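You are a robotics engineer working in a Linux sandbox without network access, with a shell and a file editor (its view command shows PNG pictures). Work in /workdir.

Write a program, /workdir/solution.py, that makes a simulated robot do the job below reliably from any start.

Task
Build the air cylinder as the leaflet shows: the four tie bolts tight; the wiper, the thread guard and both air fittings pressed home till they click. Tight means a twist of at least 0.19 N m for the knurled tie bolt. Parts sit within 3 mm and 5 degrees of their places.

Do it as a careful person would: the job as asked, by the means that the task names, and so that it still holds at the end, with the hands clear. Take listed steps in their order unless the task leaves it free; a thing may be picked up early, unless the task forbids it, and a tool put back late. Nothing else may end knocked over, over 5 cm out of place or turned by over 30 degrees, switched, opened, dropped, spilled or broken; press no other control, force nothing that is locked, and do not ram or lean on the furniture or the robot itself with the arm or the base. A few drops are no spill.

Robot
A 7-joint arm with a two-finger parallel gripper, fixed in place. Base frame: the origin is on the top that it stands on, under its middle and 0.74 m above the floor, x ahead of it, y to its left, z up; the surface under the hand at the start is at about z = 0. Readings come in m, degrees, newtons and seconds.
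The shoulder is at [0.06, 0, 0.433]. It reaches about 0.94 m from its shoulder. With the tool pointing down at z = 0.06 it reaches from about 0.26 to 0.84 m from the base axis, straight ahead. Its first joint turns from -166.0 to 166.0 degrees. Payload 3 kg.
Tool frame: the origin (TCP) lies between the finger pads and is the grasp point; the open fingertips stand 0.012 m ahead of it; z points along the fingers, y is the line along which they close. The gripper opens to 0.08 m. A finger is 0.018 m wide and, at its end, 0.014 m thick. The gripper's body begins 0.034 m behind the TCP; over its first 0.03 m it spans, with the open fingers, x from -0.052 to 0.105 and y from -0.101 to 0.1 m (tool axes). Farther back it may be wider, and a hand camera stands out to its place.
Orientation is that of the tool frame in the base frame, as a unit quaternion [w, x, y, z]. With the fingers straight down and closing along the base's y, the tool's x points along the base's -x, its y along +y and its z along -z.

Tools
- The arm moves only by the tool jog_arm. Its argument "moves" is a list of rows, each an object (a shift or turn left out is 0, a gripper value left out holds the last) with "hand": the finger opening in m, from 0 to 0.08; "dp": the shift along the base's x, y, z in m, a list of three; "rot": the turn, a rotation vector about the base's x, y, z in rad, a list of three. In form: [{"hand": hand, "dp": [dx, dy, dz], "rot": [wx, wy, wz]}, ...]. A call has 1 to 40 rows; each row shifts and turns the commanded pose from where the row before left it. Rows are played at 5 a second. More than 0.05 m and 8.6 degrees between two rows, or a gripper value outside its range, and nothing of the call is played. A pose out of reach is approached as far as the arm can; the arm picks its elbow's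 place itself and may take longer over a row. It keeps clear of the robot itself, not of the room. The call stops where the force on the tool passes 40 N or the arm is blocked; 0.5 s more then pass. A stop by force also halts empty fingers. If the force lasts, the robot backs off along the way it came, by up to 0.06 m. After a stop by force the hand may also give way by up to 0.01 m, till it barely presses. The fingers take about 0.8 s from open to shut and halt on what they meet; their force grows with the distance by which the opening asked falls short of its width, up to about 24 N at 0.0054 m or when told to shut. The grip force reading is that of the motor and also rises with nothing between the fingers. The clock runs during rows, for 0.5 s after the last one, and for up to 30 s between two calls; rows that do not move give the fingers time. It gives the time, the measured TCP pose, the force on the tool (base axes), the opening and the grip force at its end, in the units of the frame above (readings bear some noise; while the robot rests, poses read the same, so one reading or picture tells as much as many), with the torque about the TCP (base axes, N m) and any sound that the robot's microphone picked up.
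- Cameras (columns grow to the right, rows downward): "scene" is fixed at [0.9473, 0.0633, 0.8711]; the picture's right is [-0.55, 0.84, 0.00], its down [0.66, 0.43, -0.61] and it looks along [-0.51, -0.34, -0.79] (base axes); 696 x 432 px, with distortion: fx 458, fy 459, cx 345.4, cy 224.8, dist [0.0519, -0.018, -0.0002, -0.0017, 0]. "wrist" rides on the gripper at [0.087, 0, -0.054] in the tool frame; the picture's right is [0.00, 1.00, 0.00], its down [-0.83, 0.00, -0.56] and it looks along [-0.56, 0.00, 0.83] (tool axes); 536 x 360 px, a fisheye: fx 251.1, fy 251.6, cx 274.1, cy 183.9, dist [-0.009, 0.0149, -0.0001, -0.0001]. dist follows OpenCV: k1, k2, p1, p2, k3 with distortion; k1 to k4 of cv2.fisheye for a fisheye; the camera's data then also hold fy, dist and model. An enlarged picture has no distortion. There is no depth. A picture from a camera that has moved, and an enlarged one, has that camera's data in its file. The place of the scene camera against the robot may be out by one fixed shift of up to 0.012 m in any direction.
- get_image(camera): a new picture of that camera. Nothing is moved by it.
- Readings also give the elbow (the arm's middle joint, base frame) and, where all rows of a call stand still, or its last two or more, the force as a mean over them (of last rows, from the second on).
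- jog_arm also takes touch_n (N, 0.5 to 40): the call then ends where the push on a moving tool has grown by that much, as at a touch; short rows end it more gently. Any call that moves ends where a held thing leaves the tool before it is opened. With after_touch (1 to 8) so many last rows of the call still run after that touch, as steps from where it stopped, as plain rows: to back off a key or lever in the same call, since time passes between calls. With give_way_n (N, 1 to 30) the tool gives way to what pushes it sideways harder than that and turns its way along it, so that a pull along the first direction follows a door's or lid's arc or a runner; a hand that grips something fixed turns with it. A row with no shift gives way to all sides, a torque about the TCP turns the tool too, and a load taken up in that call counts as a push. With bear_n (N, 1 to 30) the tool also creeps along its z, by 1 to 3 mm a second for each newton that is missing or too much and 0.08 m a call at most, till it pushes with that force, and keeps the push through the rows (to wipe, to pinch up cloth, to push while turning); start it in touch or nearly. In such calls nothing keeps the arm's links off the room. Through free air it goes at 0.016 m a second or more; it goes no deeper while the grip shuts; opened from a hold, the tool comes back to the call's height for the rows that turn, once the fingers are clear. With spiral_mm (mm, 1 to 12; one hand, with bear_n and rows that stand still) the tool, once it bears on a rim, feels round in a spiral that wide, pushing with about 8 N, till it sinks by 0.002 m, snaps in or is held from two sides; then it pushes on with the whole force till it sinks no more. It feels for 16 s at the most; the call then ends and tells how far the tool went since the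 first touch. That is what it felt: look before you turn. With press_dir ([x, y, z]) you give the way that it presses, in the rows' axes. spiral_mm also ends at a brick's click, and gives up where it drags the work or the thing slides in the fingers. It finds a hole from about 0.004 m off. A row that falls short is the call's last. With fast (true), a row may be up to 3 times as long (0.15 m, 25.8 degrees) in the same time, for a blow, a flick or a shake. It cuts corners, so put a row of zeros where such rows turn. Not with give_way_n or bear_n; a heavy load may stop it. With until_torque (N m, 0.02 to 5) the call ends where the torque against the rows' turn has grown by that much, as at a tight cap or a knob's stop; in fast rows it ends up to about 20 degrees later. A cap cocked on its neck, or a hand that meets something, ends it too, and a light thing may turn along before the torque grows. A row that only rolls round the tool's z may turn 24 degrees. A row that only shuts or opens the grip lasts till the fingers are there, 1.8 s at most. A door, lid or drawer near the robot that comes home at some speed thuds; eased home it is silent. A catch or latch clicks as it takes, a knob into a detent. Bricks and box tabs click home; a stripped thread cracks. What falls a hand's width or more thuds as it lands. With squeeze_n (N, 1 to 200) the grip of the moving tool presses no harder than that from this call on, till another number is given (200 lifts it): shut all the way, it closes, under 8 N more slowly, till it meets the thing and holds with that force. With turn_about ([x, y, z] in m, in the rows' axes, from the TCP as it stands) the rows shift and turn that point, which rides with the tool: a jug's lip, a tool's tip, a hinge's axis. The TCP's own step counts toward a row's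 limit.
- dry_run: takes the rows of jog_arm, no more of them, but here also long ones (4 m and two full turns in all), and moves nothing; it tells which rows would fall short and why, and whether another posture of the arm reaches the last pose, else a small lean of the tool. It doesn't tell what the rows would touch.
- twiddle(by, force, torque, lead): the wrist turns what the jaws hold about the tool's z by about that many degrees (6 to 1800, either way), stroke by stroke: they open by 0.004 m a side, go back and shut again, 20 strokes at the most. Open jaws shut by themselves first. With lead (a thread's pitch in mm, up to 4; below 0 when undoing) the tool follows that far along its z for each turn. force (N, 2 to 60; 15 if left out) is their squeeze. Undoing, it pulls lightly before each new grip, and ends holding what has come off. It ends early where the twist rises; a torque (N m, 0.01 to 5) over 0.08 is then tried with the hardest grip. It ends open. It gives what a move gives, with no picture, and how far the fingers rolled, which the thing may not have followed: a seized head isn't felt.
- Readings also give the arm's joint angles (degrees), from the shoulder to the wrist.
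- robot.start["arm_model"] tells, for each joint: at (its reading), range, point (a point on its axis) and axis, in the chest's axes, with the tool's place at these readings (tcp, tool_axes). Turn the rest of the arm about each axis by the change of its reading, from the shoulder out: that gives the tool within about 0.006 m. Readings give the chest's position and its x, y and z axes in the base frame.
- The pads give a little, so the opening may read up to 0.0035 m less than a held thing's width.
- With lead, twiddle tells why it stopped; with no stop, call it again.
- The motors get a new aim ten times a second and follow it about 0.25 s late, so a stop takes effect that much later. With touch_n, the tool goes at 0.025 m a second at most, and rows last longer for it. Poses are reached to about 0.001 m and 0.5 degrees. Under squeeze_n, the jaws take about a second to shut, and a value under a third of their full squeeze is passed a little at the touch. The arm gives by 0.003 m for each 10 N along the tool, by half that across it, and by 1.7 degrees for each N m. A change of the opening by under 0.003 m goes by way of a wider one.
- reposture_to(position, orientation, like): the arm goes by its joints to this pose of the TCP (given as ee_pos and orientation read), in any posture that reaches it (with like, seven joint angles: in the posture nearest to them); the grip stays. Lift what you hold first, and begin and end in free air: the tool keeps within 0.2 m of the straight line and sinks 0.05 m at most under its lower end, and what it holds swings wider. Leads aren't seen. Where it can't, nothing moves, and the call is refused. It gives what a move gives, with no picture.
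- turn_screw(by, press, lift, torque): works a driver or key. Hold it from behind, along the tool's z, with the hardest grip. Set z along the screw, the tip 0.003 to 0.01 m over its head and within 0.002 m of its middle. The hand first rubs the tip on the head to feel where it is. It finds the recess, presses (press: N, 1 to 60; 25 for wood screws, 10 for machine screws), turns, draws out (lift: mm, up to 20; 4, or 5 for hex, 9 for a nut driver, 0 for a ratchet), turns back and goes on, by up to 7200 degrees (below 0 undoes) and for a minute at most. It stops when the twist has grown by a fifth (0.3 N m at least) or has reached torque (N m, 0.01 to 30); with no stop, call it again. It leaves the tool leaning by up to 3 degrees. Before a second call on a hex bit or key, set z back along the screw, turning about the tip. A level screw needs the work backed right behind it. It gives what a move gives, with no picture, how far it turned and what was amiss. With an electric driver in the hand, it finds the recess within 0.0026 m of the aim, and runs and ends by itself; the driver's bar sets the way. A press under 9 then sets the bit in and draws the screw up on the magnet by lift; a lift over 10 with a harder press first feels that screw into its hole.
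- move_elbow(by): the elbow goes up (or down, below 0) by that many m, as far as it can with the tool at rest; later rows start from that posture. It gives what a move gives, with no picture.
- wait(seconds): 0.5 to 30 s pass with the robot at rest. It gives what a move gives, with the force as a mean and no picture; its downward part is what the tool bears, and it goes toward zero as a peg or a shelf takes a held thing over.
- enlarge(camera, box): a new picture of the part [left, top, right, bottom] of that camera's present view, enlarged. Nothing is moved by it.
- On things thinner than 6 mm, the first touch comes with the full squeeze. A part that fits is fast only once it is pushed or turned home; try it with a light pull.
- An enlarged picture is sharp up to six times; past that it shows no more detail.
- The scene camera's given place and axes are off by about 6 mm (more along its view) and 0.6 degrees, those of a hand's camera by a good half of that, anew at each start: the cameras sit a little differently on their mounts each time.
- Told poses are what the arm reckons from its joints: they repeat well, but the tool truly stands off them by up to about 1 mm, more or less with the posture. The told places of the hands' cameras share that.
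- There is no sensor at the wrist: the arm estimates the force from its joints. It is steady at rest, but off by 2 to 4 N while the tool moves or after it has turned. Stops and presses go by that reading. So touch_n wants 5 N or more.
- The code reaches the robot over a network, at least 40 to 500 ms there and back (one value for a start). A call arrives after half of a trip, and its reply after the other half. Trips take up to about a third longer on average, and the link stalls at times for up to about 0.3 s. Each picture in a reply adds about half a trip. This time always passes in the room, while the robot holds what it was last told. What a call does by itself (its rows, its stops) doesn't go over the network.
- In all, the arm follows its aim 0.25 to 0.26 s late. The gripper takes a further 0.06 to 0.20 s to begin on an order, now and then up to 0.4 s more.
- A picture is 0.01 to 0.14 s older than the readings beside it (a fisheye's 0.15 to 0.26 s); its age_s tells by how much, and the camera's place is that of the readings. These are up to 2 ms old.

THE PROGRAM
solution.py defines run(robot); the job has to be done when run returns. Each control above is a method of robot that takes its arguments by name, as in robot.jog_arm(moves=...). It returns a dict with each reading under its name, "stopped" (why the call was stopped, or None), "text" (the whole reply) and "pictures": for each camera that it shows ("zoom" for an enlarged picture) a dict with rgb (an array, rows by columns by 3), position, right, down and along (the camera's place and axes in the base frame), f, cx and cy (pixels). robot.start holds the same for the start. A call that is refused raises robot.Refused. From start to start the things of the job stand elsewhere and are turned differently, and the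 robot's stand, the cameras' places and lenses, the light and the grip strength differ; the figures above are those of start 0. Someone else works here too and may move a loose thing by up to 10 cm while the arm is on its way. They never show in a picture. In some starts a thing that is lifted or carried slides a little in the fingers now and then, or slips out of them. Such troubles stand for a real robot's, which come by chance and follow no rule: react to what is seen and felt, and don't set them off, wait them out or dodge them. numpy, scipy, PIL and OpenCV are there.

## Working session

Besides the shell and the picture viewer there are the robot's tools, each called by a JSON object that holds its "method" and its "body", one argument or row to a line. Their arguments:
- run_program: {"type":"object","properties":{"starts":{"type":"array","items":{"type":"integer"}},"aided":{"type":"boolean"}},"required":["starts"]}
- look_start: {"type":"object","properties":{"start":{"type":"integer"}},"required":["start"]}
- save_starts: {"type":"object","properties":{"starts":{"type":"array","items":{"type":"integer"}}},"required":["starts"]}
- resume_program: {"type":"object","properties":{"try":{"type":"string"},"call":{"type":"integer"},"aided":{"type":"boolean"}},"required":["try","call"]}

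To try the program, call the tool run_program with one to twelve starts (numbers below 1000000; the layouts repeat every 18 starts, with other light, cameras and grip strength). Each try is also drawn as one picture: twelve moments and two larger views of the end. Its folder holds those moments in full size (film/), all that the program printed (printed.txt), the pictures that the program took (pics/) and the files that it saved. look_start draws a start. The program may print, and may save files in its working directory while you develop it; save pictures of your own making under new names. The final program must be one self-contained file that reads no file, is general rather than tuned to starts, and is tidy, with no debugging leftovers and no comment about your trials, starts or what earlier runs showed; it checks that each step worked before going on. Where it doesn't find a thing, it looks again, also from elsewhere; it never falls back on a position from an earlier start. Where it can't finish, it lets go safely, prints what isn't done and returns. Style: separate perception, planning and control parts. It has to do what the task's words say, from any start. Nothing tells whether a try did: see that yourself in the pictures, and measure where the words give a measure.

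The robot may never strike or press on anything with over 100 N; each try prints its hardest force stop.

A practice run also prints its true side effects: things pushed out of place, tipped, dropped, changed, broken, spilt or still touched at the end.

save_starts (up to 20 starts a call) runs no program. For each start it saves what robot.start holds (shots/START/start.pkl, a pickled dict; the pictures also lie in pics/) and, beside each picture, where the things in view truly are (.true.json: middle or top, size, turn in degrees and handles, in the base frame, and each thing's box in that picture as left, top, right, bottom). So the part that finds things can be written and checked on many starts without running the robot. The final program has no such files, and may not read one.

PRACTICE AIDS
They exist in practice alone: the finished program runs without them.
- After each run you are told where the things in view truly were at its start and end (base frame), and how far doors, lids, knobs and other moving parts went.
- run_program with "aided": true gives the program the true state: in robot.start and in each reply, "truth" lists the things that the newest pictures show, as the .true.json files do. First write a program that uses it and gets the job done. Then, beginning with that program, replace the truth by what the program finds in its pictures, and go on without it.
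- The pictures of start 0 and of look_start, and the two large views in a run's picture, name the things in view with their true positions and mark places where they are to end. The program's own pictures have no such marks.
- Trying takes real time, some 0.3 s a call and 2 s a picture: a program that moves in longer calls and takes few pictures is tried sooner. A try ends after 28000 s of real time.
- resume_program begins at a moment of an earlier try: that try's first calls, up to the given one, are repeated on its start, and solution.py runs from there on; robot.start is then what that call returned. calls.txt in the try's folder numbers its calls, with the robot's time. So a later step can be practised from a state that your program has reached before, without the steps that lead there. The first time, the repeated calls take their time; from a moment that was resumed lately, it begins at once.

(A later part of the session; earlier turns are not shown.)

```bash
cd /workdir && cat src/l_handler.py
```

```text
def favouring(items, test):
    """First the items that pass the test, then the others."""
    others = []
    for item in items:
        if test(item):
            yield item
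        else:
            others.append(item)
    yield from others


def has_moved(before, after):
    return after is not None and (before is None or norm(after[:3, 3] - before[:3, 3]) > 0.012)


class Handler:
    """Travelling, looking, gripping and letting go."""

    CLEAR_HEIGHT = 0.205
    SCANT = 0.04, 0.006  # the least height and air of a route

    def __init__(self, robot):
        self.arm, self.camera, self.bench = Arm(robot), Camera(robot), Bench()
        self.held, self.hold = None, None
        self.grip_used, self.grips_tried = None, []
        self.target, self.spoilt = self.arm.pose, []

    def space(self, *without, **options):
        load = (self.held.kind.shape, self.hold) if self.held else None
        return Space(self.arm.kinematics, self.bench.bodies(self.held, *without), self.arm.opening, load, **options)

    def is_unspoilt(self, stance):
        """Whether the stance differs from all those with which something has gone wrong."""
        return all(norm((stance.pose - pose)[:3, 3]) > 0.04 or angle_between(stance.pose, pose) > 22 for pose in self.spoilt)

    def set_out(self, space, stances, floor=None):
        """Goes to the top of the way down to the first stance that has a route; returns that way."""
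        drawn_up = space.kinematics.upright(self.arm.joints)
        if not space.route(self.arm.stance, [Stance(space.kinematics.forward(drawn_up)[0], drawn_up)], *self.SCANT):
            self.withdraw()
            self.arm.line(raised(self.arm.aim, 0.06), touch_n=10)
        goals, again = itertools.tee(itertools.islice(favouring(stances, self.is_unspoilt), 12))
        route = (space.route(self.arm.stance, goals, floor or self.bench.floor(self.held), Space.FREE_AIR)
                 or space.route(self.arm.stance, again, *self.SCANT))
        if route is None:
            return None
        up, vias, down = route
        self.rise(space, up)
        self.target = down[-1].pose
        for joints in vias:
            self.arm.swing_to(joints)
        self.arm.swing(down[0])
        return down

    def follow(self, way):
        for stance in (way or ())[1:]:
            self.arm.move(stance.pose)
        return bool(way)

    def rise(self, space, way):
        """Follows a way up. Where the arm gets in its own way, the hand is first taken to where it has more room."""
        try:
            return self.follow(way)
        except Hindered:
            here, point = self.arm.stance, self.arm.pose[:3, 3]
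            step = np.copysign(0.06, Space.EASY_REACH - space.kinematics.distance(point))
            aside = shifted(here.pose, step * turn("z", space.kinematics.bearing(point))[:, 0])
            if space.gap(here) > 0.01 and space.line_is_clear(here, Stance(aside, here.joints)):
                self.arm.line(aside, touch_n=10)
            raise

    def go_to(self, space, stances, floor=None):
        return self.follow(self.set_out(space, stances, floor))

    def withdraw(self):
        """Lifts the hand above all parts."""
        space = self.space()
        if not self.rise(space, space.way_up(self.arm.stance, self.CLEAR_HEIGHT)):
            self.arm.line(self.arm.aim @ frame(None, (0, 0, -0.04)), touch_n=10)

    def ready_hand(self, step):
        if abs(self.arm.opening - opening_for(step)) > 2 * MM:
            self.withdraw()
            self.arm.open_hand(opening_for(step))

    def look(self, point, radius):
        self.arm.rest()
        view = self.camera.take(self.arm.pose, self.arm.opening, point, radius)
        if self.held:
            self.held.pose = view.tool @ self.hold
        return view

    def visit(self, point, distance, floor=None, **options):
        space, floor = self.space(), floor or self.bench.floor()
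        return self.go_to(space, space.viewpoints(self.camera.mount, point, distance, floor, self.arm.joints, **options), floor)

    def find_base(self):
        """Looks down from where the hand is, and then round about."""
        above = at_height(self.arm.pose, 0.42)
        self.arm.line(above)
        bearing = self.arm.kinematics.bearing(above[:3, 3])
        for yaw, pitch in ((0, -15), (0, 10), (90, 10), (180, 10), (-90, 10)):
            stance = self.space().stance(tool_pose(above[:3, 3], bearing + yaw, pitch))
            if stance:
                self.arm.swing(stance)
                if self.bench.find_base(self.look(apply(stance.pose, (-0.07, 0, 0.4)), 0.32)):
                    return
        raise Setback("the base was not found")

    def calibrate(self):
        """Learns the camera's mount and the base's pose from views of the base from all sides."""
        base, sightings = self.bench.base, []
        bearing = self.arm.kinematics.bearing(base.middle)
        for yaw, distance in ((-90, 0.24), (0, 0.24), (90, 0.24), (180, 0.24), (135, 0.34), (-45, 0.34),
                              (45, 0.28), (150, 0.28), (-70, 0.28)):
            if self.visit(base.middle, distance, yaws=[bearing + yaw]):
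                view = self.look(base.middle, 0.085)
                guesses = [slide(view, BASE.shape, raised(base.pose, z * MM), 0.018) for z in (-6, -2, 2, 6)]
                fit = fit_base(view, max(guesses, key=lambda guess: guess.support).pose)
                if fit.support > 0.5:
                    sightings.append((view, fit.pose))
            if len(sightings) == 6:
                break
        if len(sightings) < 3:
            raise Setback("the base was not seen clearly enough to calibrate the camera")
        pose, spread = self.camera.calibrate(sightings)
        dbg('calibrated', len(sightings), spread / MM, pose[:3, 3] / MM, heading(pose))
        self.bench.set_base(pose)
        if spread > MM:
            raise Setback("the views of the base disagree")

    def find_leaflet(self):
        for yaw in (180, 160, 200):
            middle = self.bench.leaflet.middle
            if self.visit(middle, 0.42, 0.28, yaws=[heading(self.bench.base.pose) + yaw]):
                if self.bench.find_leaflet(self.look(middle, 0.35)):
                    return

    def overviews(self):
        """Yields wide views that cover the bench between them."""
        kinematics = self.arm.kinematics
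        for x, y in ((-0.09, 0), (-0.09, 0.32), (0.16, 0.32), (0.16, 0), (0.16, -0.32), (-0.09, -0.32)):
            point = apply(self.bench.base.pose, (x, y, 0))
            point += max(0.27 - kinematics.distance(point), 0) * turn("z", kinematics.bearing(point))[:, 0]
            if self.visit(point, 0.5, 0.25):
                yield self.look(point, 0.26)

    def views_round(self, point, distance, radius, blockers=()):
        """Yields views of a point from two sides."""
        yaws = np.arange(0, 360, 30)
        for _ in range(2):
            if any(self.visit(point, distance + more, yaws=yaws, blockers=blockers) for more in (0, 0.07, 0.14, 0.21)):
                yaws = tool_yaw(self.arm.aim) + np.arange(90, 271, 30)
                yield self.look(point, radius)

    def seek(self, thing):
        """Looks for a thing round where it last was, and then all over the bench."""
        nearby = self.views_round(thing.middle * (1, 1, 0.5), 0.36, 0.17) if thing.pose is not None else ()
        best = Fit(None)
        for view in itertools.chain(nearby, self.overviews()):
            self.bench.notice(view)
            if thing.support:
                return
            for fit in self.bench.search_astray(view, thing)[:1] if thing.astray else ():
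                dbg('candidate', fit.support, fit.evidence, tilt(fit.pose))
                best = max(best, self.pinpoint(thing, fit, view), key=lambda fit: fit.support)
            if best.support > CLEAR_FIT:
                break
        if best.support < FAIR_FIT:
            thing.astray = True
            raise Setback("it was not found")
        thing.adopt(best)

    def pinpoint(self, thing, guess, *wide):
        """Makes out from close by whether a thing that is astray lies where it is guessed to, and how."""
        shape, others = thing.kind.shape, self.bench.bodies(thing)
        views = [*self.views_round(apply(guess.pose, shape.middle), 0.24, shape.reach + 0.03, others), *wide][:2]
        fits = [triangulate(pair, shape, fit.pose, others) for pair in itertools.permutations(views) if pair
                for fit in (guess, *self.bench.search_astray(pair[0], thing)[:2])]
        dbg('pinpoint', guess.pose[:3, 3] / MM, [(round(tilt(fit.pose)), round(float(fit.support), 2), round(fit.evidence)) for fit in fits])
        fits = [fit for fit in fits if fit.share > 0.25 and any(self.bench.shows_colour(view, thing.kind, fit.pose) for view in views)]
        return max(fits, key=lambda fit: fit.evidence, default=Fit(None))

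    def approach(self, step, thing, way):
        """Looks whether anything has been moved, and then follows the way down to close before
        the thing. Returns the pose at which to grip."""
        before = [part.pose for part in self.bench.parts]
        self.bench.notice(self.look(thing.middle, 0.2))
        if not thing.support or any(has_moved(pose, part.pose) for pose, part in zip(before, self.bench.parts)):
            raise Setback("something has been moved")
        self.follow(way)
        fit = self.bench.fit(self.look(thing.middle, thing.kind.shape.reach + 0.008), thing, thing.pose, 0.005)
        dbg('close look', fit.support, (fit.pose - thing.pose)[:3, 3] / MM, tilt(fit.pose), 'pitch', tool_pitch(self.arm.aim))
        if fit.support < WEAK_FIT:
            thing.support = 0.0
            self.spoilt.append(self.target)
            raise Setback("it is not where it was seen")
        aim = self.arm.aim
        planned, grasp = (grasp_pose(step, pose, tool_yaw(aim), tool_pitch(aim)) for pose in (thing.pose, fit.pose))
        thing.pose = fit.pose
        self.arm.move(shifted(grasp, 0.8 * (aim - planned)[:3, 3]))
        return grasp

    def grip(self, step, thing, grasp):
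        """Grips the thing and lifts it free. Beside one that is astray, the fingertips may meet what it lies on."""
        arm, back = self.arm, unit((self.arm.aim - grasp)[:3, 3])
        thing.support = 0.0
        self.grips_tried.append(step)
        stopped = arm.line(grasp, touch_n=8)
        if stopped and thing.astray:
            stopped = arm.line(shifted(arm.aim, 1.5 * MM * back))
        arm.expect(grasp, stopped)
        arm.shut_hand()
        if not -4.5 < arm.opening / MM - step.width < 1.5:
            arm.open_hand(opening_for(step))
            raise Setback("the fingers did not close on it")
        hold = inverse(arm.pose) @ thing.pose
        hold[1, 3] -= apply(hold, np.r_[step.centre, np.mean(step.grip)] * MM)[1]
        self.held, self.hold = thing, thing.kind.handier(hold)
        self.grip_used, self.grips_tried = step, []
        arm.move(shifted(arm.aim, self.bench.lift_for(thing)), 0.06)
        if thing.astray:
            self.withdraw()
            self.measure_hold(swivel=96)

    def measure_hold(self, swivel=18):
        """Looks how the part sits between the fingers."""
        shape = self.held.kind.shape
        view = self.look(apply(self.arm.pose @ self.hold, shape.middle), shape.reach * (1 + swivel / 180))
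        fit = (fit_held_bolt if self.held.kind is BOLT else fit_held)(view, shape, self.hold, self.bench.bodies(self.held), swivel)
        dbg('hold', fit.support, *([(inverse(view.tool) @ fit.pose - self.hold)[:3, 3] / MM, pitch_of(inverse(view.tool) @ fit.pose)] if fit.pose is not None else ['NO THREAD']))
        if fit.support > WEAK_FIT:
            self.hold, self.held.pose = inverse(view.tool) @ fit.pose, fit.pose

    def let_go(self):
        """Opens the fingers, and notes that the part has yet to be seen again."""
        self.arm.open_hand(np.clip(self.arm.opening + 0.007, 0.02, 0.08))
        self.held.pose, self.held.support, self.held.astray = self.arm.pose @ self.hold, 0.0, True
        self.held = None

    def shove(self, thing):
        """Pushes or drags a thing to where there is more room. Tells whether there was a way to."""
        arm, hover = self.arm, 0.03
        self.withdraw()
        arm.open_hand(0.0)
        shift, stances = shoves(self.space(thing), thing, arm.joints, hover)
        if not self.go_to(self.space(), stances):
            return False
        thing.pose, thing.support, thing.astray = shifted(thing.pose, shift), 0.0, True
        goal = raised(arm.aim, -hover)
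        on_top = self.space().lowest(goal) > apply(thing.pose, thing.kind.shape.cloud)[:, 2].max() - 2 * MM
        arm.lower(goal, [0.0])
        if on_top:
            arm.press(0.005, 6)
            arm.line(raised(arm.aim, -MM))
        arm.line(shifted(arm.aim, shift), 0.015, touch_n=15)
        return True

    def set_down(self):
        """Puts the held part down on a free patch of the table."""
        space = self.space()
        spot = free_spot(space, self.bench.base.pose, self.arm.pose[:3, 3])
        stances = set_downs(space, self.bench.step_of(self.held), self.hold, spot, self.arm.joints)
        if not self.go_to(space, filter(None, (space.beside(low, 0.015 * UP) for low in stances))):
            raise Setback("there is no way to put it down")
        self.arm.lower(raised(self.arm.aim, -0.018), [0.003])
        dbg('set down', spot / MM, 'pitch', tool_pitch(self.arm.pose), tilt(self.arm.pose @ self.hold))
        thing, known = self.held, not self.held.astray
        self.let_go()
        if known and tilt(thing.pose) < 5 and not thing.kind.level:
            thing.pose = frame(turn("z", heading(thing.pose)), thing.pose[:3, 3] * (1, 1, 0))
            thing.support, thing.astray = FAIR_FIT, False
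```

```bash
cd /workdir && cat src/m_job.py
```

```text
# ======================================================================================
# The job
# ======================================================================================

class Job(Handler):
    """The steps of the leaflet, each checked and, where it went wrong, tried again."""

    ATTEMPTS = 12
    NUDGES = np.array([(0, 0, 0), (0, 0, 0), (1.2, 0, 0), (-1.2, 0, 0), (0, 1.2, 0), (0, -1.2, 0)]) * MM
    TIGHT, TORQUE = 0.19, 0.25
    STEADY_FOLD = 168  # with the elbow bent farther, the hand sways as it turns

    def __init__(self, robot):
        super().__init__(robot)
        self.tightened = False

    def seat_of(self, step, mate=None):
        mate = self.bench.thing(step.mate).pose if mate is None else mate
        return mate @ frame(turn("z", step.yaw), np.array(step.seat) * MM)

    def hover_of(self, step):
        """The height over its seat from which a part is lowered."""
        rod = self.bench.thing(ROD)
        if not rod.loose and step.seat[:2] == (0, 0):
            return rod.pose[2, 3] + ROD.shape.height + 0.014 - self.seat_of(step)[2, 3]
        return (step.gates[0] + step.headroom) * MM

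    def hovers(self, step, thing, hold):
        """Stances from which a part that is held like that can be lowered into its place."""
        space = Space(self.arm.kinematics, self.bench.bodies(thing), step.width * MM + 0.006)
        lowest = (step.release + step.slack / 2) * MM
        for stance in placings(space, step.kind, raised(self.seat_of(step), lowest), hold, self.arm.joints):
            hover = space.beside(stance, (self.hover_of(step) - lowest) * UP)
            if hover and space.hand_gap(hover.pose) > min(space.hand_gap(stance.pose) - 0.5 * MM, 0):
                yield hover

    def sight_seat(self, step):
        """The seat as it appears from the arm's present posture."""
        mate = self.bench.thing(step.mate)
        view = self.look(mate.middle, mate.kind.shape.reach)
        if mate.kind is ROD:
            self.bench.keep_track(view, mate)
        freedom = freedom_of((0.001, 0.001, 0.0005), (0, 0, 0.5 if mate.kind.symmetry else 0))
        fit = refine([view], mate.kind.shape, mate.pose, freedom, self.bench.bodies(mate), windows=(4, 3, 2, 1.5, 1))
        dbg('mate', fit.support, fit.share, (fit.pose - mate.pose)[:3, 3] / MM, wrap(heading(fit.pose) - heading(mate.pose)))
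        return self.seat_of(step, fit.pose if fit.support > FAIR_FIT else None)

    def pick_ups(self, step, thing, *without):
        """Stances just before a grasp of the part; first those with which it is best taken and put in."""
        space, emptied = (Space(self.arm.kinematics, self.bench.bodies(*without, *more), opening_for(step)) for more in ((), (thing,)))
        strains = {}

        def hold_of(grasp):
            return step.kind.handier(inverse(grasp.pose) @ thing.pose)

        def whole_strain(grasp):
            key = round(pitch_of(hold_of(grasp))), round(tool_yaw(grasp.pose)) * bool(step.kind.symmetry)
            if key not in strains:
                strains[key] = next((hover.strain for hover in self.hovers(step, thing, hold_of(grasp))), 5 * CONTORTED)
            return grasp.strain + effort(self.arm.joints, grasp.joints) / 2 + strains[key]

        clear = [grasp for grasp in grasps(emptied, step, thing.pose, self.arm.joints) if space.hand_gap(grasp.pose) > 0]
        for grasp in sorted(clear, key=whole_strain):
            laden = Space(self.arm.kinematics, self.bench.bodies(thing, *without), step.width * MM, (step.kind.shape, hold_of(grasp)))
            before, after = standoff(space, emptied, thing, grasp), laden.beside(grasp, self.bench.lift_for(thing))
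            if before and after and space.way_up(before, self.bench.floor()) and laden.way_up(after, self.bench.floor(thing)):
                yield before

    def pick_up(self, step, thing):
        """Picks the part up. Tells whether there was a way to."""
        self.ready_hand(step)
        way = self.set_out(self.space(), self.pick_ups(step, thing))
        if way:
            self.grip(step, thing, self.approach(step, thing, way))
        return bool(way)

    def fetch(self, step, thing):
        """Picks the part up, if need be with a makeshift grip; or else another one that stands in the way."""
        if not thing.support:
            self.seek(thing)
        grips = sorted(grips_for(step, thing.pose), key=lambda grip: self.grips_tried.count(grip) // 2)
        if any(self.pick_up(grip, thing) for grip in grips):
            return
        others = [(way, other) for way, other in zip(STEPS, self.bench.parts) if other.loose and other.support and other is not thing]
        for way, other in sorted(others, key=lambda pair: norm(pair[1].middle - thing.middle) + pair[1].kind.sunk):
            if any(any(self.pick_ups(grip, thing, other)) for grip in grips[:2]) and self.pick_up(way, other):
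                return
        if thing.support > CLEAR_FIT and (thing.astray or not thing.kind.level) and self.shove(thing):
            raise Setback("it first had to be pushed to where there is room")
        thing.support = 0.0
        raise Setback("it is out of the hand's reach")

    def insert(self, step, thing):
        """Lowers the held part into its place; where it catches, lifts it and aims anew, unless it is stuck fast."""
        arm, hover = self.arm, self.hover_of(step)
        for nudge in self.NUDGES:
            self.measure_hold()
            seat = self.sight_seat(step)
            if not thing.kind.symmetry:
                seat = frame(aligning(thing.pose[:3, 2], UP) @ thing.pose[:3, :3], seat[:3, 3])
            goal = shifted(seat @ inverse(self.hold), turn("z", tool_yaw(arm.aim)) @ nudge)
            arm.move(raised(goal, hover - 0.004), 0.05)
            if self.sink(step, goal):
                return
            dbg('CAUGHT')
            if arm.press(-0.008, 15) or arm.line(raised(goal, hover), 0.025, touch_n=15):
                return
        raise Hindered("it did not go in")

    def sink(self, step, goal):
        """Lowers the hand toward goal. Tells whether the part got deep enough and, if it should, clicked."""
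        arm, clicks, bottom = self.arm, self.arm.clicks, (step.release or -4) * MM
        enough = (step.gates[-1] - 3 if step.clicks else step.release + step.slack) * MM

        def is_deep():
            dbg('down', (arm.pose - goal)[:3, 3] / MM)
            return (arm.pose - goal)[2, 3] < enough or arm.clicks > clicks

        for _ in range(len(step.gates) + 1):
            arm.lower(raised(goal, bottom), np.array([*step.gates, step.release]) * MM - bottom)
            if is_deep() or arm.press(0.008, 13):
                break
        if not is_deep():
            return False
        for force in (12, 20, 30) if step.clicks else ():
            arm.press(0.012, force)
            dbg('pressed', force, (arm.pose - goal)[:3, 3] / MM, arm.clicks - clicks)
            if arm.clicks > clicks:
                arm.press(0.003, 10)
                dbg('home', (arm.pose - goal)[:3, 3] / MM)
            if arm.clicks > clicks:
                return True
        return not step.clicks

    def inspect(self, step, thing, proud=0.0, reach=0.005):
        """Looks for a part on the axis of its seat, within reach of standing that proud; for the rod, which
        nothing guides, beside that axis. Returns how far it does stand proud, or None if it is not seen there."""
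        seat, shape = self.seat_of(step), thing.kind.shape
        expected, top = raised(seat, proud), min(shape.height, 0.05)
        view = self.look(apply(expected, (*shape.middle[:2], shape.height - top / 2)), np.hypot(shape.radius, top / 2) + reach + 0.003)
        fit = self.bench.fit(view, thing, seat, 0.008) if step.kind is ROD else self.bench.fit_height(view, thing, expected, reach)
        dbg('seated', fit.support, fit.share, (fit.pose - seat)[:3, 3] / MM, fit.pose[2, 3] / MM, wrap(heading(fit.pose) - heading(seat)))
        vivid = thing.kind.colour in ("yellow", "green", "red", "blue")
        if fit.support < WEAK_FIT or fit.share < 0.25 or (vivid and not self.bench.has_colour(view, thing.kind, fit.pose)):
            return None
        thing.adopt(fit)
        return (fit.pose - seat)[2, 3]

    def is_seated(self, step, thing):
        """Looks from where the hand is and, in doubt, from more sides."""
        seat = self.seat_of(step)
        self.inspect(step, thing)
        for yaws in (range(0, 180, 30), range(180, 360, 30)):
            if not thing.is_at(seat) and self.visit(apply(seat, thing.kind.shape.middle), 0.2, yaws=yaws):
                seat = self.sight_seat(step) if step.mate is ROD else seat
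                self.inspect(step, thing, 0.008, 0.012)
        if not thing.is_at(seat):
            fit = self.pinpoint(thing, Fit(thing.pose if thing.support else raised(seat, 2 * MM)))
            if fit.support > max(FAIR_FIT, thing.support):
                thing.adopt(fit)
        return thing.is_at(seat)

    def tamp(self, step):
        """Pats a part that was dropped into the base's pocket with the fingertips, so that it falls flat."""
        arm, spot = self.arm, apply(self.bench.base.pose, (0, 0, BASE.shape.height + PAD[:, 2].max()))
        self.withdraw()
        arm.open_hand(2 * (step.kind.face[0] - 7) * MM)
        yaw, space = tool_yaw(arm.aim), self.space(self.bench.thing(step.kind))
        for aside in (90, 0):
            poses = [(tool_pose(spot + 0.025 * UP, yaw + aside + half_turn), 0) for half_turn in (0, 180)]
            if self.go_to(space, best_stances(space, poses, arm.joints)):
                arm.lower(raised(arm.aim, -0.026), [0.001, 0.006])

    def fit_part(self, step, thing):
        """One attempt to bring a part into its place, unless it was lost over that place and has fallen in."""
        seat = self.seat_of(step)
        lost_there = thing.astray and not (self.held or thing.support) and thing.is_over(seat)
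        if not (lost_there and self.is_seated(step, thing)) or step.clicks:
            self.bring(step, thing)
            self.put_in(step, thing)
        thing.pose, thing.loose = at_height(thing.pose, seat[2, 3]), False

    def bring(self, step, thing):
        """Carries the part to over its place."""
        if not self.held:
            self.fetch(step, thing)
        if self.grip_used is not step:
            self.set_down()
            raise Setback("it, or a part in its way, first had to be moved")
        if len(self.spoilt) % 3 == 2 or not self.go_to(self.space(), self.hovers(step, thing, self.hold)):
            self.set_down()
            raise Hindered("it needs a new grip")

    def put_in(self, step, thing):
        """Puts the part in, lets go, and makes sure that it has clicked or is seen to sit there."""
        clicks = self.arm.clicks
        with contextlib.suppress(Slipped):
            self.insert(step, thing)
        self.let_go()
        if step.clicks:
            if self.arm.clicks <= clicks:
                raise Setback("it has not clicked")
            thing.adopt(Fit(self.seat_of(step), CLEAR_FIT))
        elif not self.is_seated(step, thing):
            if step.kind not in (STOP, SEAL):
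                raise Setback("it does not sit in its place")
            self.tamp(step)
            thing.support = 0.0
            raise Setback("it did not lie flat in its place")

    def reach_over(self, step, thing):
        """Brings the open hand to just above a part that is in its place."""
        self.ready_hand(step)
        space, without = self.space(), self.space(thing, fold=self.STEADY_FOLD)
        stances = grasps(without, step, thing.pose, self.arm.joints, pitches=[0])
        if not self.go_to(space, filter(None, (standoff(space, without, thing, stance) for stance in stances))):
            raise Setback("it is out of the hand's reach")

    def centre_rod(self):
        """The barrel only goes over a piston that stands in the middle of the base."""
        arm, rod = self.arm, self.bench.thing(ROD)
        step = self.bench.step_of(rod)

        def offset():
            return (rod.pose - self.seat_of(step))[:3, 3] * (1, 1, 0)

        for _ in range(3):
            if norm(offset()) > 1.5 * MM:
                self.reach_over(step, rod)
                self.inspect(step, rod)
                arm.move(grasp_pose(step, rod.pose, tool_yaw(arm.aim), 0), touch_n=8)
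                arm.open_hand(0.0)
                arm.line(shifted(arm.aim, 2 * MM * UP - offset()), 0.01)
                arm.press(0.004, 6)
                arm.open_hand(opening_for(step))
                self.inspect(step, rod)

    def turn_bolt(self, step, bolt, upto):
        """Turns a bolt on till it has run upto mm down its thread, or till it is tight.
        Returns how far it was turned, and the twist at which it stopped or else 0."""
        arm, turned, twist = self.arm, 0.0, 0.0
        angle = (upto - bolt.run) / BOLT_PITCH * 360
        while twist == 0 and turned < angle - 10:
            self.reach_over(step, bolt)
            seat = self.sight_seat(step)
            arm.move(grasp_pose(step, raised(seat, -BOLT_SINK * bolt.run * MM), tool_yaw(arm.aim), 0), touch_n=8)
            rolled, twist = arm.screw(min(angle - turned, 1800), self.TORQUE)
            turned, bolt.run = turned + max(rolled, 30), min(bolt.run + rolled / 360 * BOLT_PITCH, BOLT_TRAVEL)
            bolt.pose = raised(seat, -BOLT_SINK * bolt.run * MM)
            dbg('turned', rolled, bolt.run, twist)
            arm.unwind()
            arm.move(at_height(arm.aim, self.CLEAR_HEIGHT + 0.015))
        if twist is None:
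            raise Hindered("the hand was stopped while turning it")
        return turned, twist

    def tighten(self):
        """Brings two opposite bolts down together, so that the head stays level, then the other two;
        and since each bolt eases its neighbours, goes round till none of them gives any more."""
        bolts = [(step, thing) for step, thing in zip(STEPS, self.bench.parts) if step.kind is BOLT]
        for (step, bolt), short in zip(bolts, (0.3, 0.1)):
            self.persist("running a tie bolt down", self.turn_bolt, step, bolt, BOLT_TRAVEL - short)
        for _ in range(4):
            if max(self.persist("tightening a tie bolt", self.tighten_bolt, step, bolt) for step, bolt in bolts) < 60:
                break
        self.tightened = True

    def tighten_bolt(self, step, bolt):
        """A bolt is tight when it takes the twist and has come all the way down. Returns how far it was turned."""
        turned, twist = self.turn_bolt(step, bolt, 2 * BOLT_TRAVEL)
        proud = self.inspect(step, bolt, -BOLT_TRAVEL * MM / 2)
        if proud is not None:
            bolt.run = np.clip(-proud / MM / BOLT_SINK, 0, BOLT_TRAVEL)
        if twist < self.TIGHT or bolt.run < BOLT_TRAVEL - 2:
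            raise Hindered("it is not tight yet")
        return turned

    def prepare(self):
        self.find_base()
        self.calibrate()
        self.find_leaflet()
        for view in self.overviews():
            self.bench.notice(view, 0.8)

    def persist(self, name, action, *arguments):
        """Repeats an action till it goes through without a setback."""
        self.spoilt = []
        for attempt in range(1, self.ATTEMPTS + 1):
            try:
                return action(*arguments)
            except Setback as setback:
                dbg('SETBACK', setback)
                print(f"{name}: {setback}")
                if isinstance(setback, Hindered):
                    self.spoilt.append(self.target)
                if self.held and not self.arm.gripped:
                    self.let_go()
                self.bench.settle()
                if attempt == self.ATTEMPTS:
                    raise

    def do(self, index):
        step, thing = STEPS[index], self.bench.parts[index]
        if step.kind is BARREL:
            self.persist("centring the piston rod", self.centre_rod)
        if step.kind is BUSH:
            self.tighten()
            dbg('=====', 'bush proper')
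        self.persist(thing.kind.name, self.fit_part, step, thing)

    def stand_clear(self):
        """Puts down whatever is still held, and takes the hand away."""
        if self.held:
            self.set_down()
        self.withdraw()

    def run(self):
        done = 0
        try:
            self.persist("looking round", self.prepare)
            while done < len(STEPS):
                self.do(done)
                done += 1
            print("The cylinder is built.")
        except Setback:
            left = [step.kind.name for step in STEPS[done:]]
            print("Not fitted:", ", ".join(left) + ("; the tie bolts are not all tight." if not self.tightened else "."))
        with contextlib.suppress(Setback):
            self.persist("standing clear", self.stand_clear)


def run(robot):
    Job(robot).run()
```

```bash
cd /workdir && cat src/a_head.py src/b_shapes.py src/c_parts.py
```

```text
"""Builds the air cylinder of the leaflet with a 7-joint arm, a parallel gripper and a wrist camera.

The file has five parts: geometry helpers, the models of the parts, perception, planning and
control, and at the end the job itself. Poses are 4 x 4 matrices in the robot's base frame.
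Lengths are in metres and angles in degrees, but the drawings of the parts are in millimetres.
"""
import contextlib
import itertools
import re
from dataclasses import dataclass, replace
from functools import cache, cached_property, partial

import cv2
import numpy as np
from scipy import ndimage, optimize, spatial
from scipy.spatial.transform import Rotation

# ======================================================================================
# Geometry
# ======================================================================================

MM = 1e-3
UP = np.array([0.0, 0.0, 1.0])


def unit(v):
    v = np.asarray(v, float)
    return v / np.maximum(np.linalg.norm(v, axis=-1, keepdims=True), 1e-12)


def norm(v):
    return float(np.linalg.norm(v))


def wrap(angle):
    return (angle + 180.0) % 360.0 - 180.0


def frame(axes=None, origin=(0.0, 0.0, 0.0)):
    pose = np.eye(4)
    if axes is not None:
        pose[:3, :3] = axes
    pose[:3, 3] = origin
    return pose


def turn(axis, angle):
    """The rotation matrix for a turn about 'x', 'y' or 'z'."""
    c, s = np.cos(np.radians(angle)), np.sin(np.radians(angle))
    i, j = {"x": (1, 2), "y": (2, 0), "z": (0, 1)}[axis]
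    axes = np.eye(3)
    axes[i, i], axes[i, j], axes[j, i], axes[j, j] = c, -s, s, c
    return axes


def from_rotvec(vector):
    return cv2.Rodrigues(np.asarray(vector, float))[0]


def to_rotvec(axes):
    return Rotation.from_matrix(axes).as_rotvec()


def inverse(pose):
    return frame(pose[:3, :3].T, -pose[:3, :3].T @ pose[:3, 3])


def apply(pose, points):
    return np.asarray(points, float) @ pose[:3, :3].T + pose[:3, 3]


def shifted(pose, shift):
    return frame(pose[:3, :3], pose[:3, 3] + shift)


def raised(pose, height):
    return shifted(pose, height * UP)


def at_height(pose, z):
    return raised(pose, z - pose[2, 3])


def nudged(pose, change, pivot=(0.0, 0.0, 0.0)):
    """The pose shifted by change[:3] and turned by change[3:] about its own point pivot."""
    rotation, centre = from_rotvec(change[3:]), apply(pose, pivot)
    return frame(rotation @ pose[:3, :3], centre + rotation @ (pose[:3, 3] - centre) + change[:3])


def heading(pose):
    return float(np.degrees(np.arctan2(pose[1, 0], pose[0, 0])))


def tilt(pose):
    return float(np.degrees(np.arccos(np.clip(pose[2, 2], -1.0, 1.0))))


def angle_between(a, b):
    return float(np.degrees(norm(to_rotvec(a[:3, :3] @ b[:3, :3].T))))


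def aligning(a, b):
    """The smallest rotation that takes the direction a to b."""
    axis = np.cross(a, b)
    return from_rotvec(unit(axis) * np.arctan2(norm(axis), np.dot(a, b)))


# ======================================================================================
# Models: the shapes of the things on the bench
# ======================================================================================

class Area:
    """A polygon (mm) with a quick test for points that lie well inside it."""

    def __init__(self, corners):
        corners = np.asarray(corners, float)
        self.cell = max(0.05, np.sqrt(np.prod(np.ptp(corners, axis=0))) / 1000)
        self.origin = corners.min(0) - 3 * self.cell
        cells = (corners - self.origin) / self.cell
        mask = np.zeros(cells.max(0).astype(int)[::-1] + 5, np.uint8)
        cv2.fillPoly(mask, [np.round(cells).astype(np.int32)], 1)
        self.mask = cv2.erode(mask, np.ones((5, 5), np.uint8)) > 0

    def contains(self, a, b):
        rows, cols = self.mask.shape
        col = np.clip((a - self.origin[0]) / self.cell + 0.5, 0, cols - 1).astype(np.int32)
        row = np.clip((b - self.origin[1]) / self.cell + 0.5, 0, rows - 1).astype(np.int32)
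        return self.mask[row, col]


def line_samples(a, b, spacing):
    """Rows of point and tangent along a straight edge."""
    a, b = np.asarray(a, float), np.asarray(b, float)
    count = int(round(norm(b - a) / spacing))
    steps = (np.arange(count)[:, None] + 0.5) / max(count, 1)
    return np.c_[a + steps * (b - a), np.tile(unit(b - a), (count, 1))]


class Lathe:
    """A solid of revolution about an upright axis, given by its outline of (radius, height)."""

    def __init__(self, outline, centre=(0.0, 0.0)):
        self.outline = np.array(outline, float)
        self.centre = np.array([*centre, 0.0])
        self.area = Area([(r if r > 0 else -1.0, z) for r, z in outline])

    def contains(self, points):
        radius = np.hypot(points[..., 0] - self.centre[0], points[..., 1] - self.centre[1])
        return self.area.contains(radius, points[..., 2])

    def edges(self, spacing, eye=None):
        """Its circles and, when an eye is given, its flanks as seen from there."""
        rows = []
        for r, z in self.outline[self.outline[:, 0] > 0]:
            a = np.linspace(0, 2 * np.pi, max(12, int(2 * np.pi * r / spacing)), endpoint=False)
            rows.append(np.c_[r * np.cos(a), r * np.sin(a), z + 0 * a, -np.sin(a), np.cos(a), 0 * a])
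        if eye is not None:
            x, y, height = eye - self.centre
            for (r0, z0), (r1, z1) in zip(self.outline[:-1], self.outline[1:]):
                if z1 - z0 < spacing / 2 or min(r0, r1) <= 0:
                    continue
                cosine = (r0 + (r1 - r0) * (height - z0) / (z1 - z0)) / max(np.hypot(x, y), 1e-6)
                for side in (-1, 1) if abs(cosine) < 1 else ():
                    a = np.arctan2(y, x) + side * np.arccos(cosine)
                    c, s = np.cos(a), np.sin(a)
                    rows.append(line_samples((r0 * c, r0 * s, z0), (r1 * c, r1 * s, z1), spacing))
        return np.vstack(rows) + np.r_[self.centre, 0, 0, 0]


class Prism:
    """An upright prism over a polygon."""

    def __init__(self, corners, bottom, top):
        self.corners, self.bottom, self.top = np.array(corners, float), bottom, top
        self.area = Area(corners)

    def contains(self, points):
        level = (points[..., 2] > self.bottom + 0.1) & (points[..., 2] < self.top - 0.1)
        return level & self.area.contains(points[..., 0], points[..., 1])

    def edges(self, spacing, eye=None):
        rows = []
        for a, b in zip(self.corners, np.roll(self.corners, -1, axis=0)):
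            rows += [line_samples((*a, z), (*b, z), spacing) for z in (self.bottom, self.top)]
            rows.append(line_samples((*a, self.bottom), (*a, self.top), spacing))
        return np.vstack(rows)


class Shape:
    """Solids less bores; tells which of its edges an eye can see."""

    SIGHT_STEPS = np.r_[0.3 * 1.35 ** np.arange(10), np.arange(6.0, 60.0, 2.0), np.arange(60.0, 190.0, 3.0)]

    def __init__(self, *solids, bores=(), grain=None, sides=None):
        """sides are the turns that lay it on each of its flat sides, if it is not round."""
        self.solids, self.bores, self.grain, self.sides = solids, bores, grain, sides
        corners = np.vstack([solid.edges(2.0)[:, :3] for solid in solids])
        self.low, self.high = corners.min(0), corners.max(0)
        self.middle = (self.low + self.high) / 2 * MM
        self.reach = float(np.linalg.norm(corners * MM - self.middle, axis=1).max())
        self.radius = float(np.hypot(corners[:, 0], corners[:, 1]).max()) * MM
        self.height = float(self.high[2]) * MM
        self.steps = self.SIGHT_STEPS[self.SIGHT_STEPS < 2 * self.reach / MM]

    def contains(self, points):
        near = np.all((points > self.low) & (points < self.high), axis=-1)
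        chosen = points[near]
        inside = np.any([solid.contains(chosen) for solid in self.solids], axis=0)
        for bore in self.bores:
            inside[inside] = ~bore.contains(chosen[inside])
        near[near] = inside
        return near

    def flipped(self, pose):
        """The pose turned end for end."""
        return pose @ frame(turn("x", 180), (0, 0, self.height))

    @cached_property
    def cloud(self):
        """Points (m) that stand for the shape in tests for clearance."""
        spacing = self.grain or max(5.0, self.reach / MM / 14)
        steps = [np.linspace(a + 0.3, b - 0.3, int((b - a) / spacing) // 2 * 2 + 3) for a, b in zip(self.low, self.high)]
        grid = np.stack(np.meshgrid(*steps), -1)
        inside = self.contains(grid)
        skin = grid[inside & ~ndimage.binary_erosion(inside)]
        edges = np.vstack([part.edges(spacing)[:, :3] for part in (*self.solids, *self.bores)])
        return np.vstack([skin, np.clip(edges, self.low, self.high)]) * MM

    @cached_property
    def rests(self):
        """The poses in which it can lie on level ground, with its middle over the origin."""
        heights = np.array([-((self.cloud - self.cloud.mean(0)) @ turn("y", angle)[2]).min() for angle in range(181)])
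        stable = np.flatnonzero(heights == ndimage.minimum_filter1d(heights, 21, mode="mirror"))
        poses = [frame(turn(*side)) @ frame(None, -self.middle) for side in self.sides or [("y", angle) for angle in stable]]
        return [raised(pose, -apply(pose, self.cloud)[:, 2].min()) for pose in poses]

    def rims(self, height):
        """Rows of point (mm) and tangent along the level edges near that height (m)."""
        rows = np.vstack([part.edges(self.radius / MM / 10) for part in (*self.solids, *self.bores)])
        rows = rows[(np.abs(rows[:, 2] - height / MM + 0.8) < 0.9) & (rows[:, 5] == 0)]
        return rows[np.linspace(0, len(rows) - 1, 71).astype(int)]

    def visible_edges(self, eye, spacing):
        """Points and tangents of the edges seen from eye, and which of them are outlines."""
        eye, spacing = eye / MM, spacing / MM
        rows = [solid.edges(spacing, eye) for solid in self.solids]
        for bore in self.bores:
            rims = bore.edges(spacing)
            rows.append(rims[rims[:, 2] < bore.outline[:, 1].max()])
        rows = np.vstack(rows)
        sight = unit(eye - rows[:, :3])
        seen = ~self.contains(rows[:, None, :3] + sight[:, None] * self.steps[:, None]).any(1)
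        rows, sight = rows[seen], sight[seen]
        outline = ~self.contains(rows[:, None, :3] - sight[:, None] * self.steps[:7, None]).any(1)
        return rows[:, :3] * MM, rows[:, 3:], outline

    def hides(self, eye, points):
        """Which of the points lie behind this shape as seen from eye (all in its own frame)."""
        sight = unit(eye - points)
        closest = np.einsum("ij,ij->i", self.middle - points, sight)
        hidden = np.linalg.norm(points + sight * closest[:, None] - self.middle, axis=1) < self.reach
        along = closest[hidden, None] + np.arange(-self.reach, self.reach, 1.5 * MM)
        probes = points[hidden, None] + sight[hidden, None] * along[..., None]
        between = (along > 0) & (along < np.linalg.norm(eye - points[hidden], axis=1, keepdims=True))
        hidden[hidden] = (self.contains(probes / MM) & between).any(1)
        return hidden


def box(x0, x1, y0, y1, bottom, top):
    return Prism([(x0, y0), (x1, y0), (x1, y1), (x0, y1)], bottom, top)


def tube(outer, inner, height, bevel):
    """A ring with bevelled rims, or a disc if inner is 0."""
    outside = [(outer - bevel, 0), (outer, bevel), (outer, height - bevel), (outer - bevel, height)]
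    if not inner:
        return Lathe([(0, 0), *outside, (0, height)])
    return Lathe([(inner + bevel, 0), *outside, (inner + bevel, height), (inner, height - bevel), (inner, bevel)])


def drilling(centre, radius, bevel, top, bottom):
    """A countersunk hole into a face at the height top."""
    rim = radius + bevel
    return Lathe([(0, bottom), (radius, bottom), (radius, top - bevel), (rim, top), (rim, top + 1), (0, top + 1)], centre)


BOLT_HOLES = ((34, 34), (-34, -34), (34, -34), (-34, 34))
PORT = (62, 0)
END_CAP = [(44, 16), (44, 39), (39, 44), (-39, 44), (-44, 39), (-44, -39), (-39, -44), (39, -44), (44, -39),
           (44, -16), (80, -16), (80, 16)]


@dataclass(eq=False)
class Kind:
    """A kind of thing. Its own frame has its origin at the foot of its upright axis."""
    name: str
    shape: Shape
    colour: str = None
    face: tuple = (0, 0)  # radius and height (mm) of a circle on the face by which it is known
    level: float = 0.0  # the height (m) of its foot where it is laid out
    symmetry: int = 0  # the turn that leaves its looks the same; 0 for any
    sunk: bool = False  # whether it is laid out in a hole of the block
    reversible: bool = False

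    def handier(self, hold):
        """A reversible part's top is whichever end is nearer to the hand."""
        return self.shape.flipped(hold) if self.reversible and hold[2, 2] > 0 else hold


BASE = Kind("base", Shape(
    Prism(END_CAP, 10, 36),
    bores=[*(drilling(hole, 3.25, 0.95, 36, 15) for hole in BOLT_HOLES), drilling(PORT, 5.15, 0.95, 36, 15),
           drilling((0, 0), 28.8, 1, 36, 27)]), "blue", (36, 36), symmetry=360)
STOP = Kind("yellow end stop", Shape(tube(15, 0, 14, 1.1)), "yellow", (10, 14), reversible=True)
SEAL = Kind("barrel seal", Shape(tube(28.2, 22, 4.4, 0.75)), "black", (25, 4.4), level=0.010, reversible=True)
ROD = Kind("piston rod", Shape(Lathe(
    [(0, 0), (23.2, 0), (24.7, 1.5), (24.7, 3.4), (24.7, 6.6), (24.7, 13.4), (24.7, 16.6), (24.7, 18.5), (23.2, 20),
     (8, 20), (8, 134.1), (6.8, 135.3), (5.8, 135.3), (5.8, 148.5), (4.8, 149.5), (0, 149.5)])), "grey", (17, 20))
SENSOR_RING = Kind("sensor ring", Shape(tube(21, 8.3, 9, 1)), "green", (15, 9), reversible=True)
SPACER = Kind("stroke spacer", Shape(tube(13, 8.3, 18, 1)), "white", (10.7, 18), reversible=True)
BUMPER = Kind("bumper ring", Shape(tube(16, 8.3, 10, 1)), "orange", (12, 10), reversible=True)
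BARREL = Kind("cylinder barrel", Shape(tube(28.5, 25.1, 90, 0.85)), "grey", (26.8, 90), reversible=True)
HEAD = Kind("cylinder head", Shape(
    Prism(END_CAP, 7, 25), Lathe([(0, 0), (23.8, 0), (24.8, 1), (24.8, 7.5), (18, 7.5), (18, 25), (18, 40), (17, 41), (0, 41)]),
    bores=[*(drilling(hole, 3.45, 1.2, 25, 6) for hole in BOLT_HOLES), drilling(PORT, 5.15, 0.95, 25, 10),
           drilling((0, 0), 11.15, 1, 41, -1)],
    sides=[("y", 0), ("y", -90), ("y", 180), ("x", 90), ("x", -90)]), "blue", (32, 25), symmetry=360)
BOLT_THREAD = (2.95, 20)
BOLT = Kind("tie bolt", Shape(Lathe(
    [(0, 0), (1.8, 0), (2.9, 2), BOLT_THREAD, (2.95, 115), (6.3, 115), (6.3, 129.3), (12.4, 129.3), (12.4, 145.3), (0, 145.3)])),
    "black", (8, 145.3), level=0.005, sunk=True)
BUSH = Kind("bronze rod bush", Shape(Lathe(
    [(8.25, 0), (10, 0), (11, 1), (11, 20), (15, 20), (15, 27.4), (14.4, 28), (8.85, 28), (8.25, 27.4)])),
    "bronze", (11.7, 28))
WIPER = Kind("rod wiper", Shape(Lathe(
    [(19, 0), (21.7, 0), (22.25, 0.55), (22.25, 17.15), (21.4, 18), (9.15, 18), (8.5, 17.35), (8.5, 15), (18.3, 15), (18.3, 0.7)])),
    "black", (15, 18))
GUARD = Kind("red thread guard", Shape(Lathe(
    [(0, 16), (6.2, 16), (6.2, 0.95), (7.15, 0), (9.5, 0), (9.5, 18.4), (7.9, 20), (0, 20)])), "red", (5, 20))
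FITTING = Shape(Lathe(
    [(0, 0), (4.15, 0), (5, 0.85), (5, 11), (7.7, 11), (8.5, 11.8), (8.5, 22.2), (7.7, 23), (8.5, 23.8), (8.5, 31.15),
     (7.65, 32), (3.75, 32), (2.9, 31.15), (2.9, 23.85), (0, 23.85)]))
YELLOW_FITTING = Kind("yellow air fitting", FITTING, "yellow", (5.7, 32), level=0.029, sunk=True)
GREEN_FITTING = Kind("green air fitting", FITTING, "green", (5.7, 32), level=0.029, sunk=True)

FIXTURE = Kind("fixture", Shape(box(-64, 89, -94, 94, 0, 10), box(-12, 12, 44, 75, 10, 24), box(-12, 12, -75, -44, 10, 24)))
BLOCK = Kind("bolt block", Shape(box(-115, 115, -50, 50, 0, 40)), "wood", (20, 40), symmetry=180)
SEAL_REST = Kind("seal rest", Shape(box(-40, 40, -20, 20, 0, 3), box(-40, 40, 12, 20, 3, 10), box(-40, 40, -20, -12, 3, 10)),
                 "white", (10, 10), symmetry=180)
LEAFLET = Kind("leaflet", Shape(box(-303, 0, -215, 215, -2, 0)))
LEAFLET_LEAN = 60
WALL = Kind("wall", Shape(box(-1, 0, -450, 450, 0, 700)))
STAND = Kind("robot's stand", Shape(
    box(-205, 147, -127, 217, 66, 101), Lathe([(0, 100), (30, 100), (30, 800), (0, 800)], (-160, 180)),
    Lathe([(0, 100), (106, 100), (106, 130), (106, 155), (106, 180), (106, 205), (88, 290), (88, 350), (75, 420), (0, 420)],
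          (60, 0)), grain=12))
FINGER = Shape(box(-9.7, 9.7, 0, 15.5, -7, 12.7), box(-11.5, 11.5, 0, 22, -17, -6), box(-12, 12, 0, 27, -34, -16))
PAD_MIDDLE = (0, 0, 0.006)


@dataclass
class Step:
    """One part of the leaflet: where it goes and how it is handled. Lengths are in mm."""
    kind: Kind
    mate: Kind  # what it is aimed by
    seat: tuple  # where its foot comes to rest, in the mate's frame
    width: float  # its width where it is gripped
    grip: tuple  # the heights on it of the fingertips and of the top of the gripped stretch
    gates: tuple  # the heights over its seat at which it meets a rim
    pitches: tuple = (0,)  # leans of the hand with which it can be put in, the best first
    release: float = 0.0  # the height over its seat below which the hand cannot follow it
    slack: float = 1.8  # how far short of that it may stop
    headroom: float = 22.0  # how far over the first rim it is aimed
    overhang: float = 0.0  # how far ahead of the pads' middle it is held
    skew: float = 0.0  # how far from square to its axis it is gripped, when it lies on its side
    centre: tuple = (0, 0)  # how far from its axis it is gripped
    yaw: float = 0.0
    clicks: bool = False


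STEPS = (
    Step(STOP, BASE, (0, 0, 22.3), 30, (10, 14), (5,), release=4.5, slack=2.5),
    Step(SEAL, BASE, (0, 0, 27.3), 56.4, (1.7, 4.4), (9,), release=7.5, slack=2.5),
    Step(ROD, BASE, (0, 0, 36), 16, (112, 134), (0,)),
    Step(SENSOR_RING, ROD, (0, 0, 20.3), 42, (2, 9), (115.3,), release=87, slack=15),
    Step(SPACER, ROD, (0, 0, 29.5), 26, (7, 18), (106.3,), release=73, slack=15),
    Step(BUMPER, ROD, (0, 0, 47.5), 32, (2, 10), (88.3,), release=60, slack=15),
    Step(BARREL, BASE, (0, 0, 31.6), 57, (66, 90), (33.4, 24.4, 4.4), pitches=(-52, -48, -60), slack=2.2),
    Step(HEAD, BASE, (0, 0, 114.8), 36, (31, 41), (57, 7), yaw=90),
    *(Step(BOLT, HEAD, (*hole, -84.3), 24.8, (132.5, 145), (109.3, 5.7)) for hole in BOLT_HOLES),
    Step(BUSH, HEAD, (0, 0, 21), 30, (21.5, 28), (36, 20)),
    Step(WIPER, HEAD, (0, 0, 35), 44, (4, 18), (6.5,), clicks=True),
    Step(GUARD, HEAD, (0, 0, 57.1), 19, (6, 20), (13.6,), clicks=True),
    Step(YELLOW_FITTING, HEAD, (*PORT, 14), 17, (17, 32), (11,), clicks=True),
    Step(GREEN_FITTING, BASE, (*PORT, 25), 17, (19, 32), (11,), pitches=(-57, -63, -69, -45), headroom=10, overhang=4.5, clicks=True),
)
BOLT_TRAVEL = 6.08  # mm of thread from where a bolt comes to rest in its hole to where it is tight
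BOLT_PITCH = 1.0
BOLT_SINK = 0.95
```

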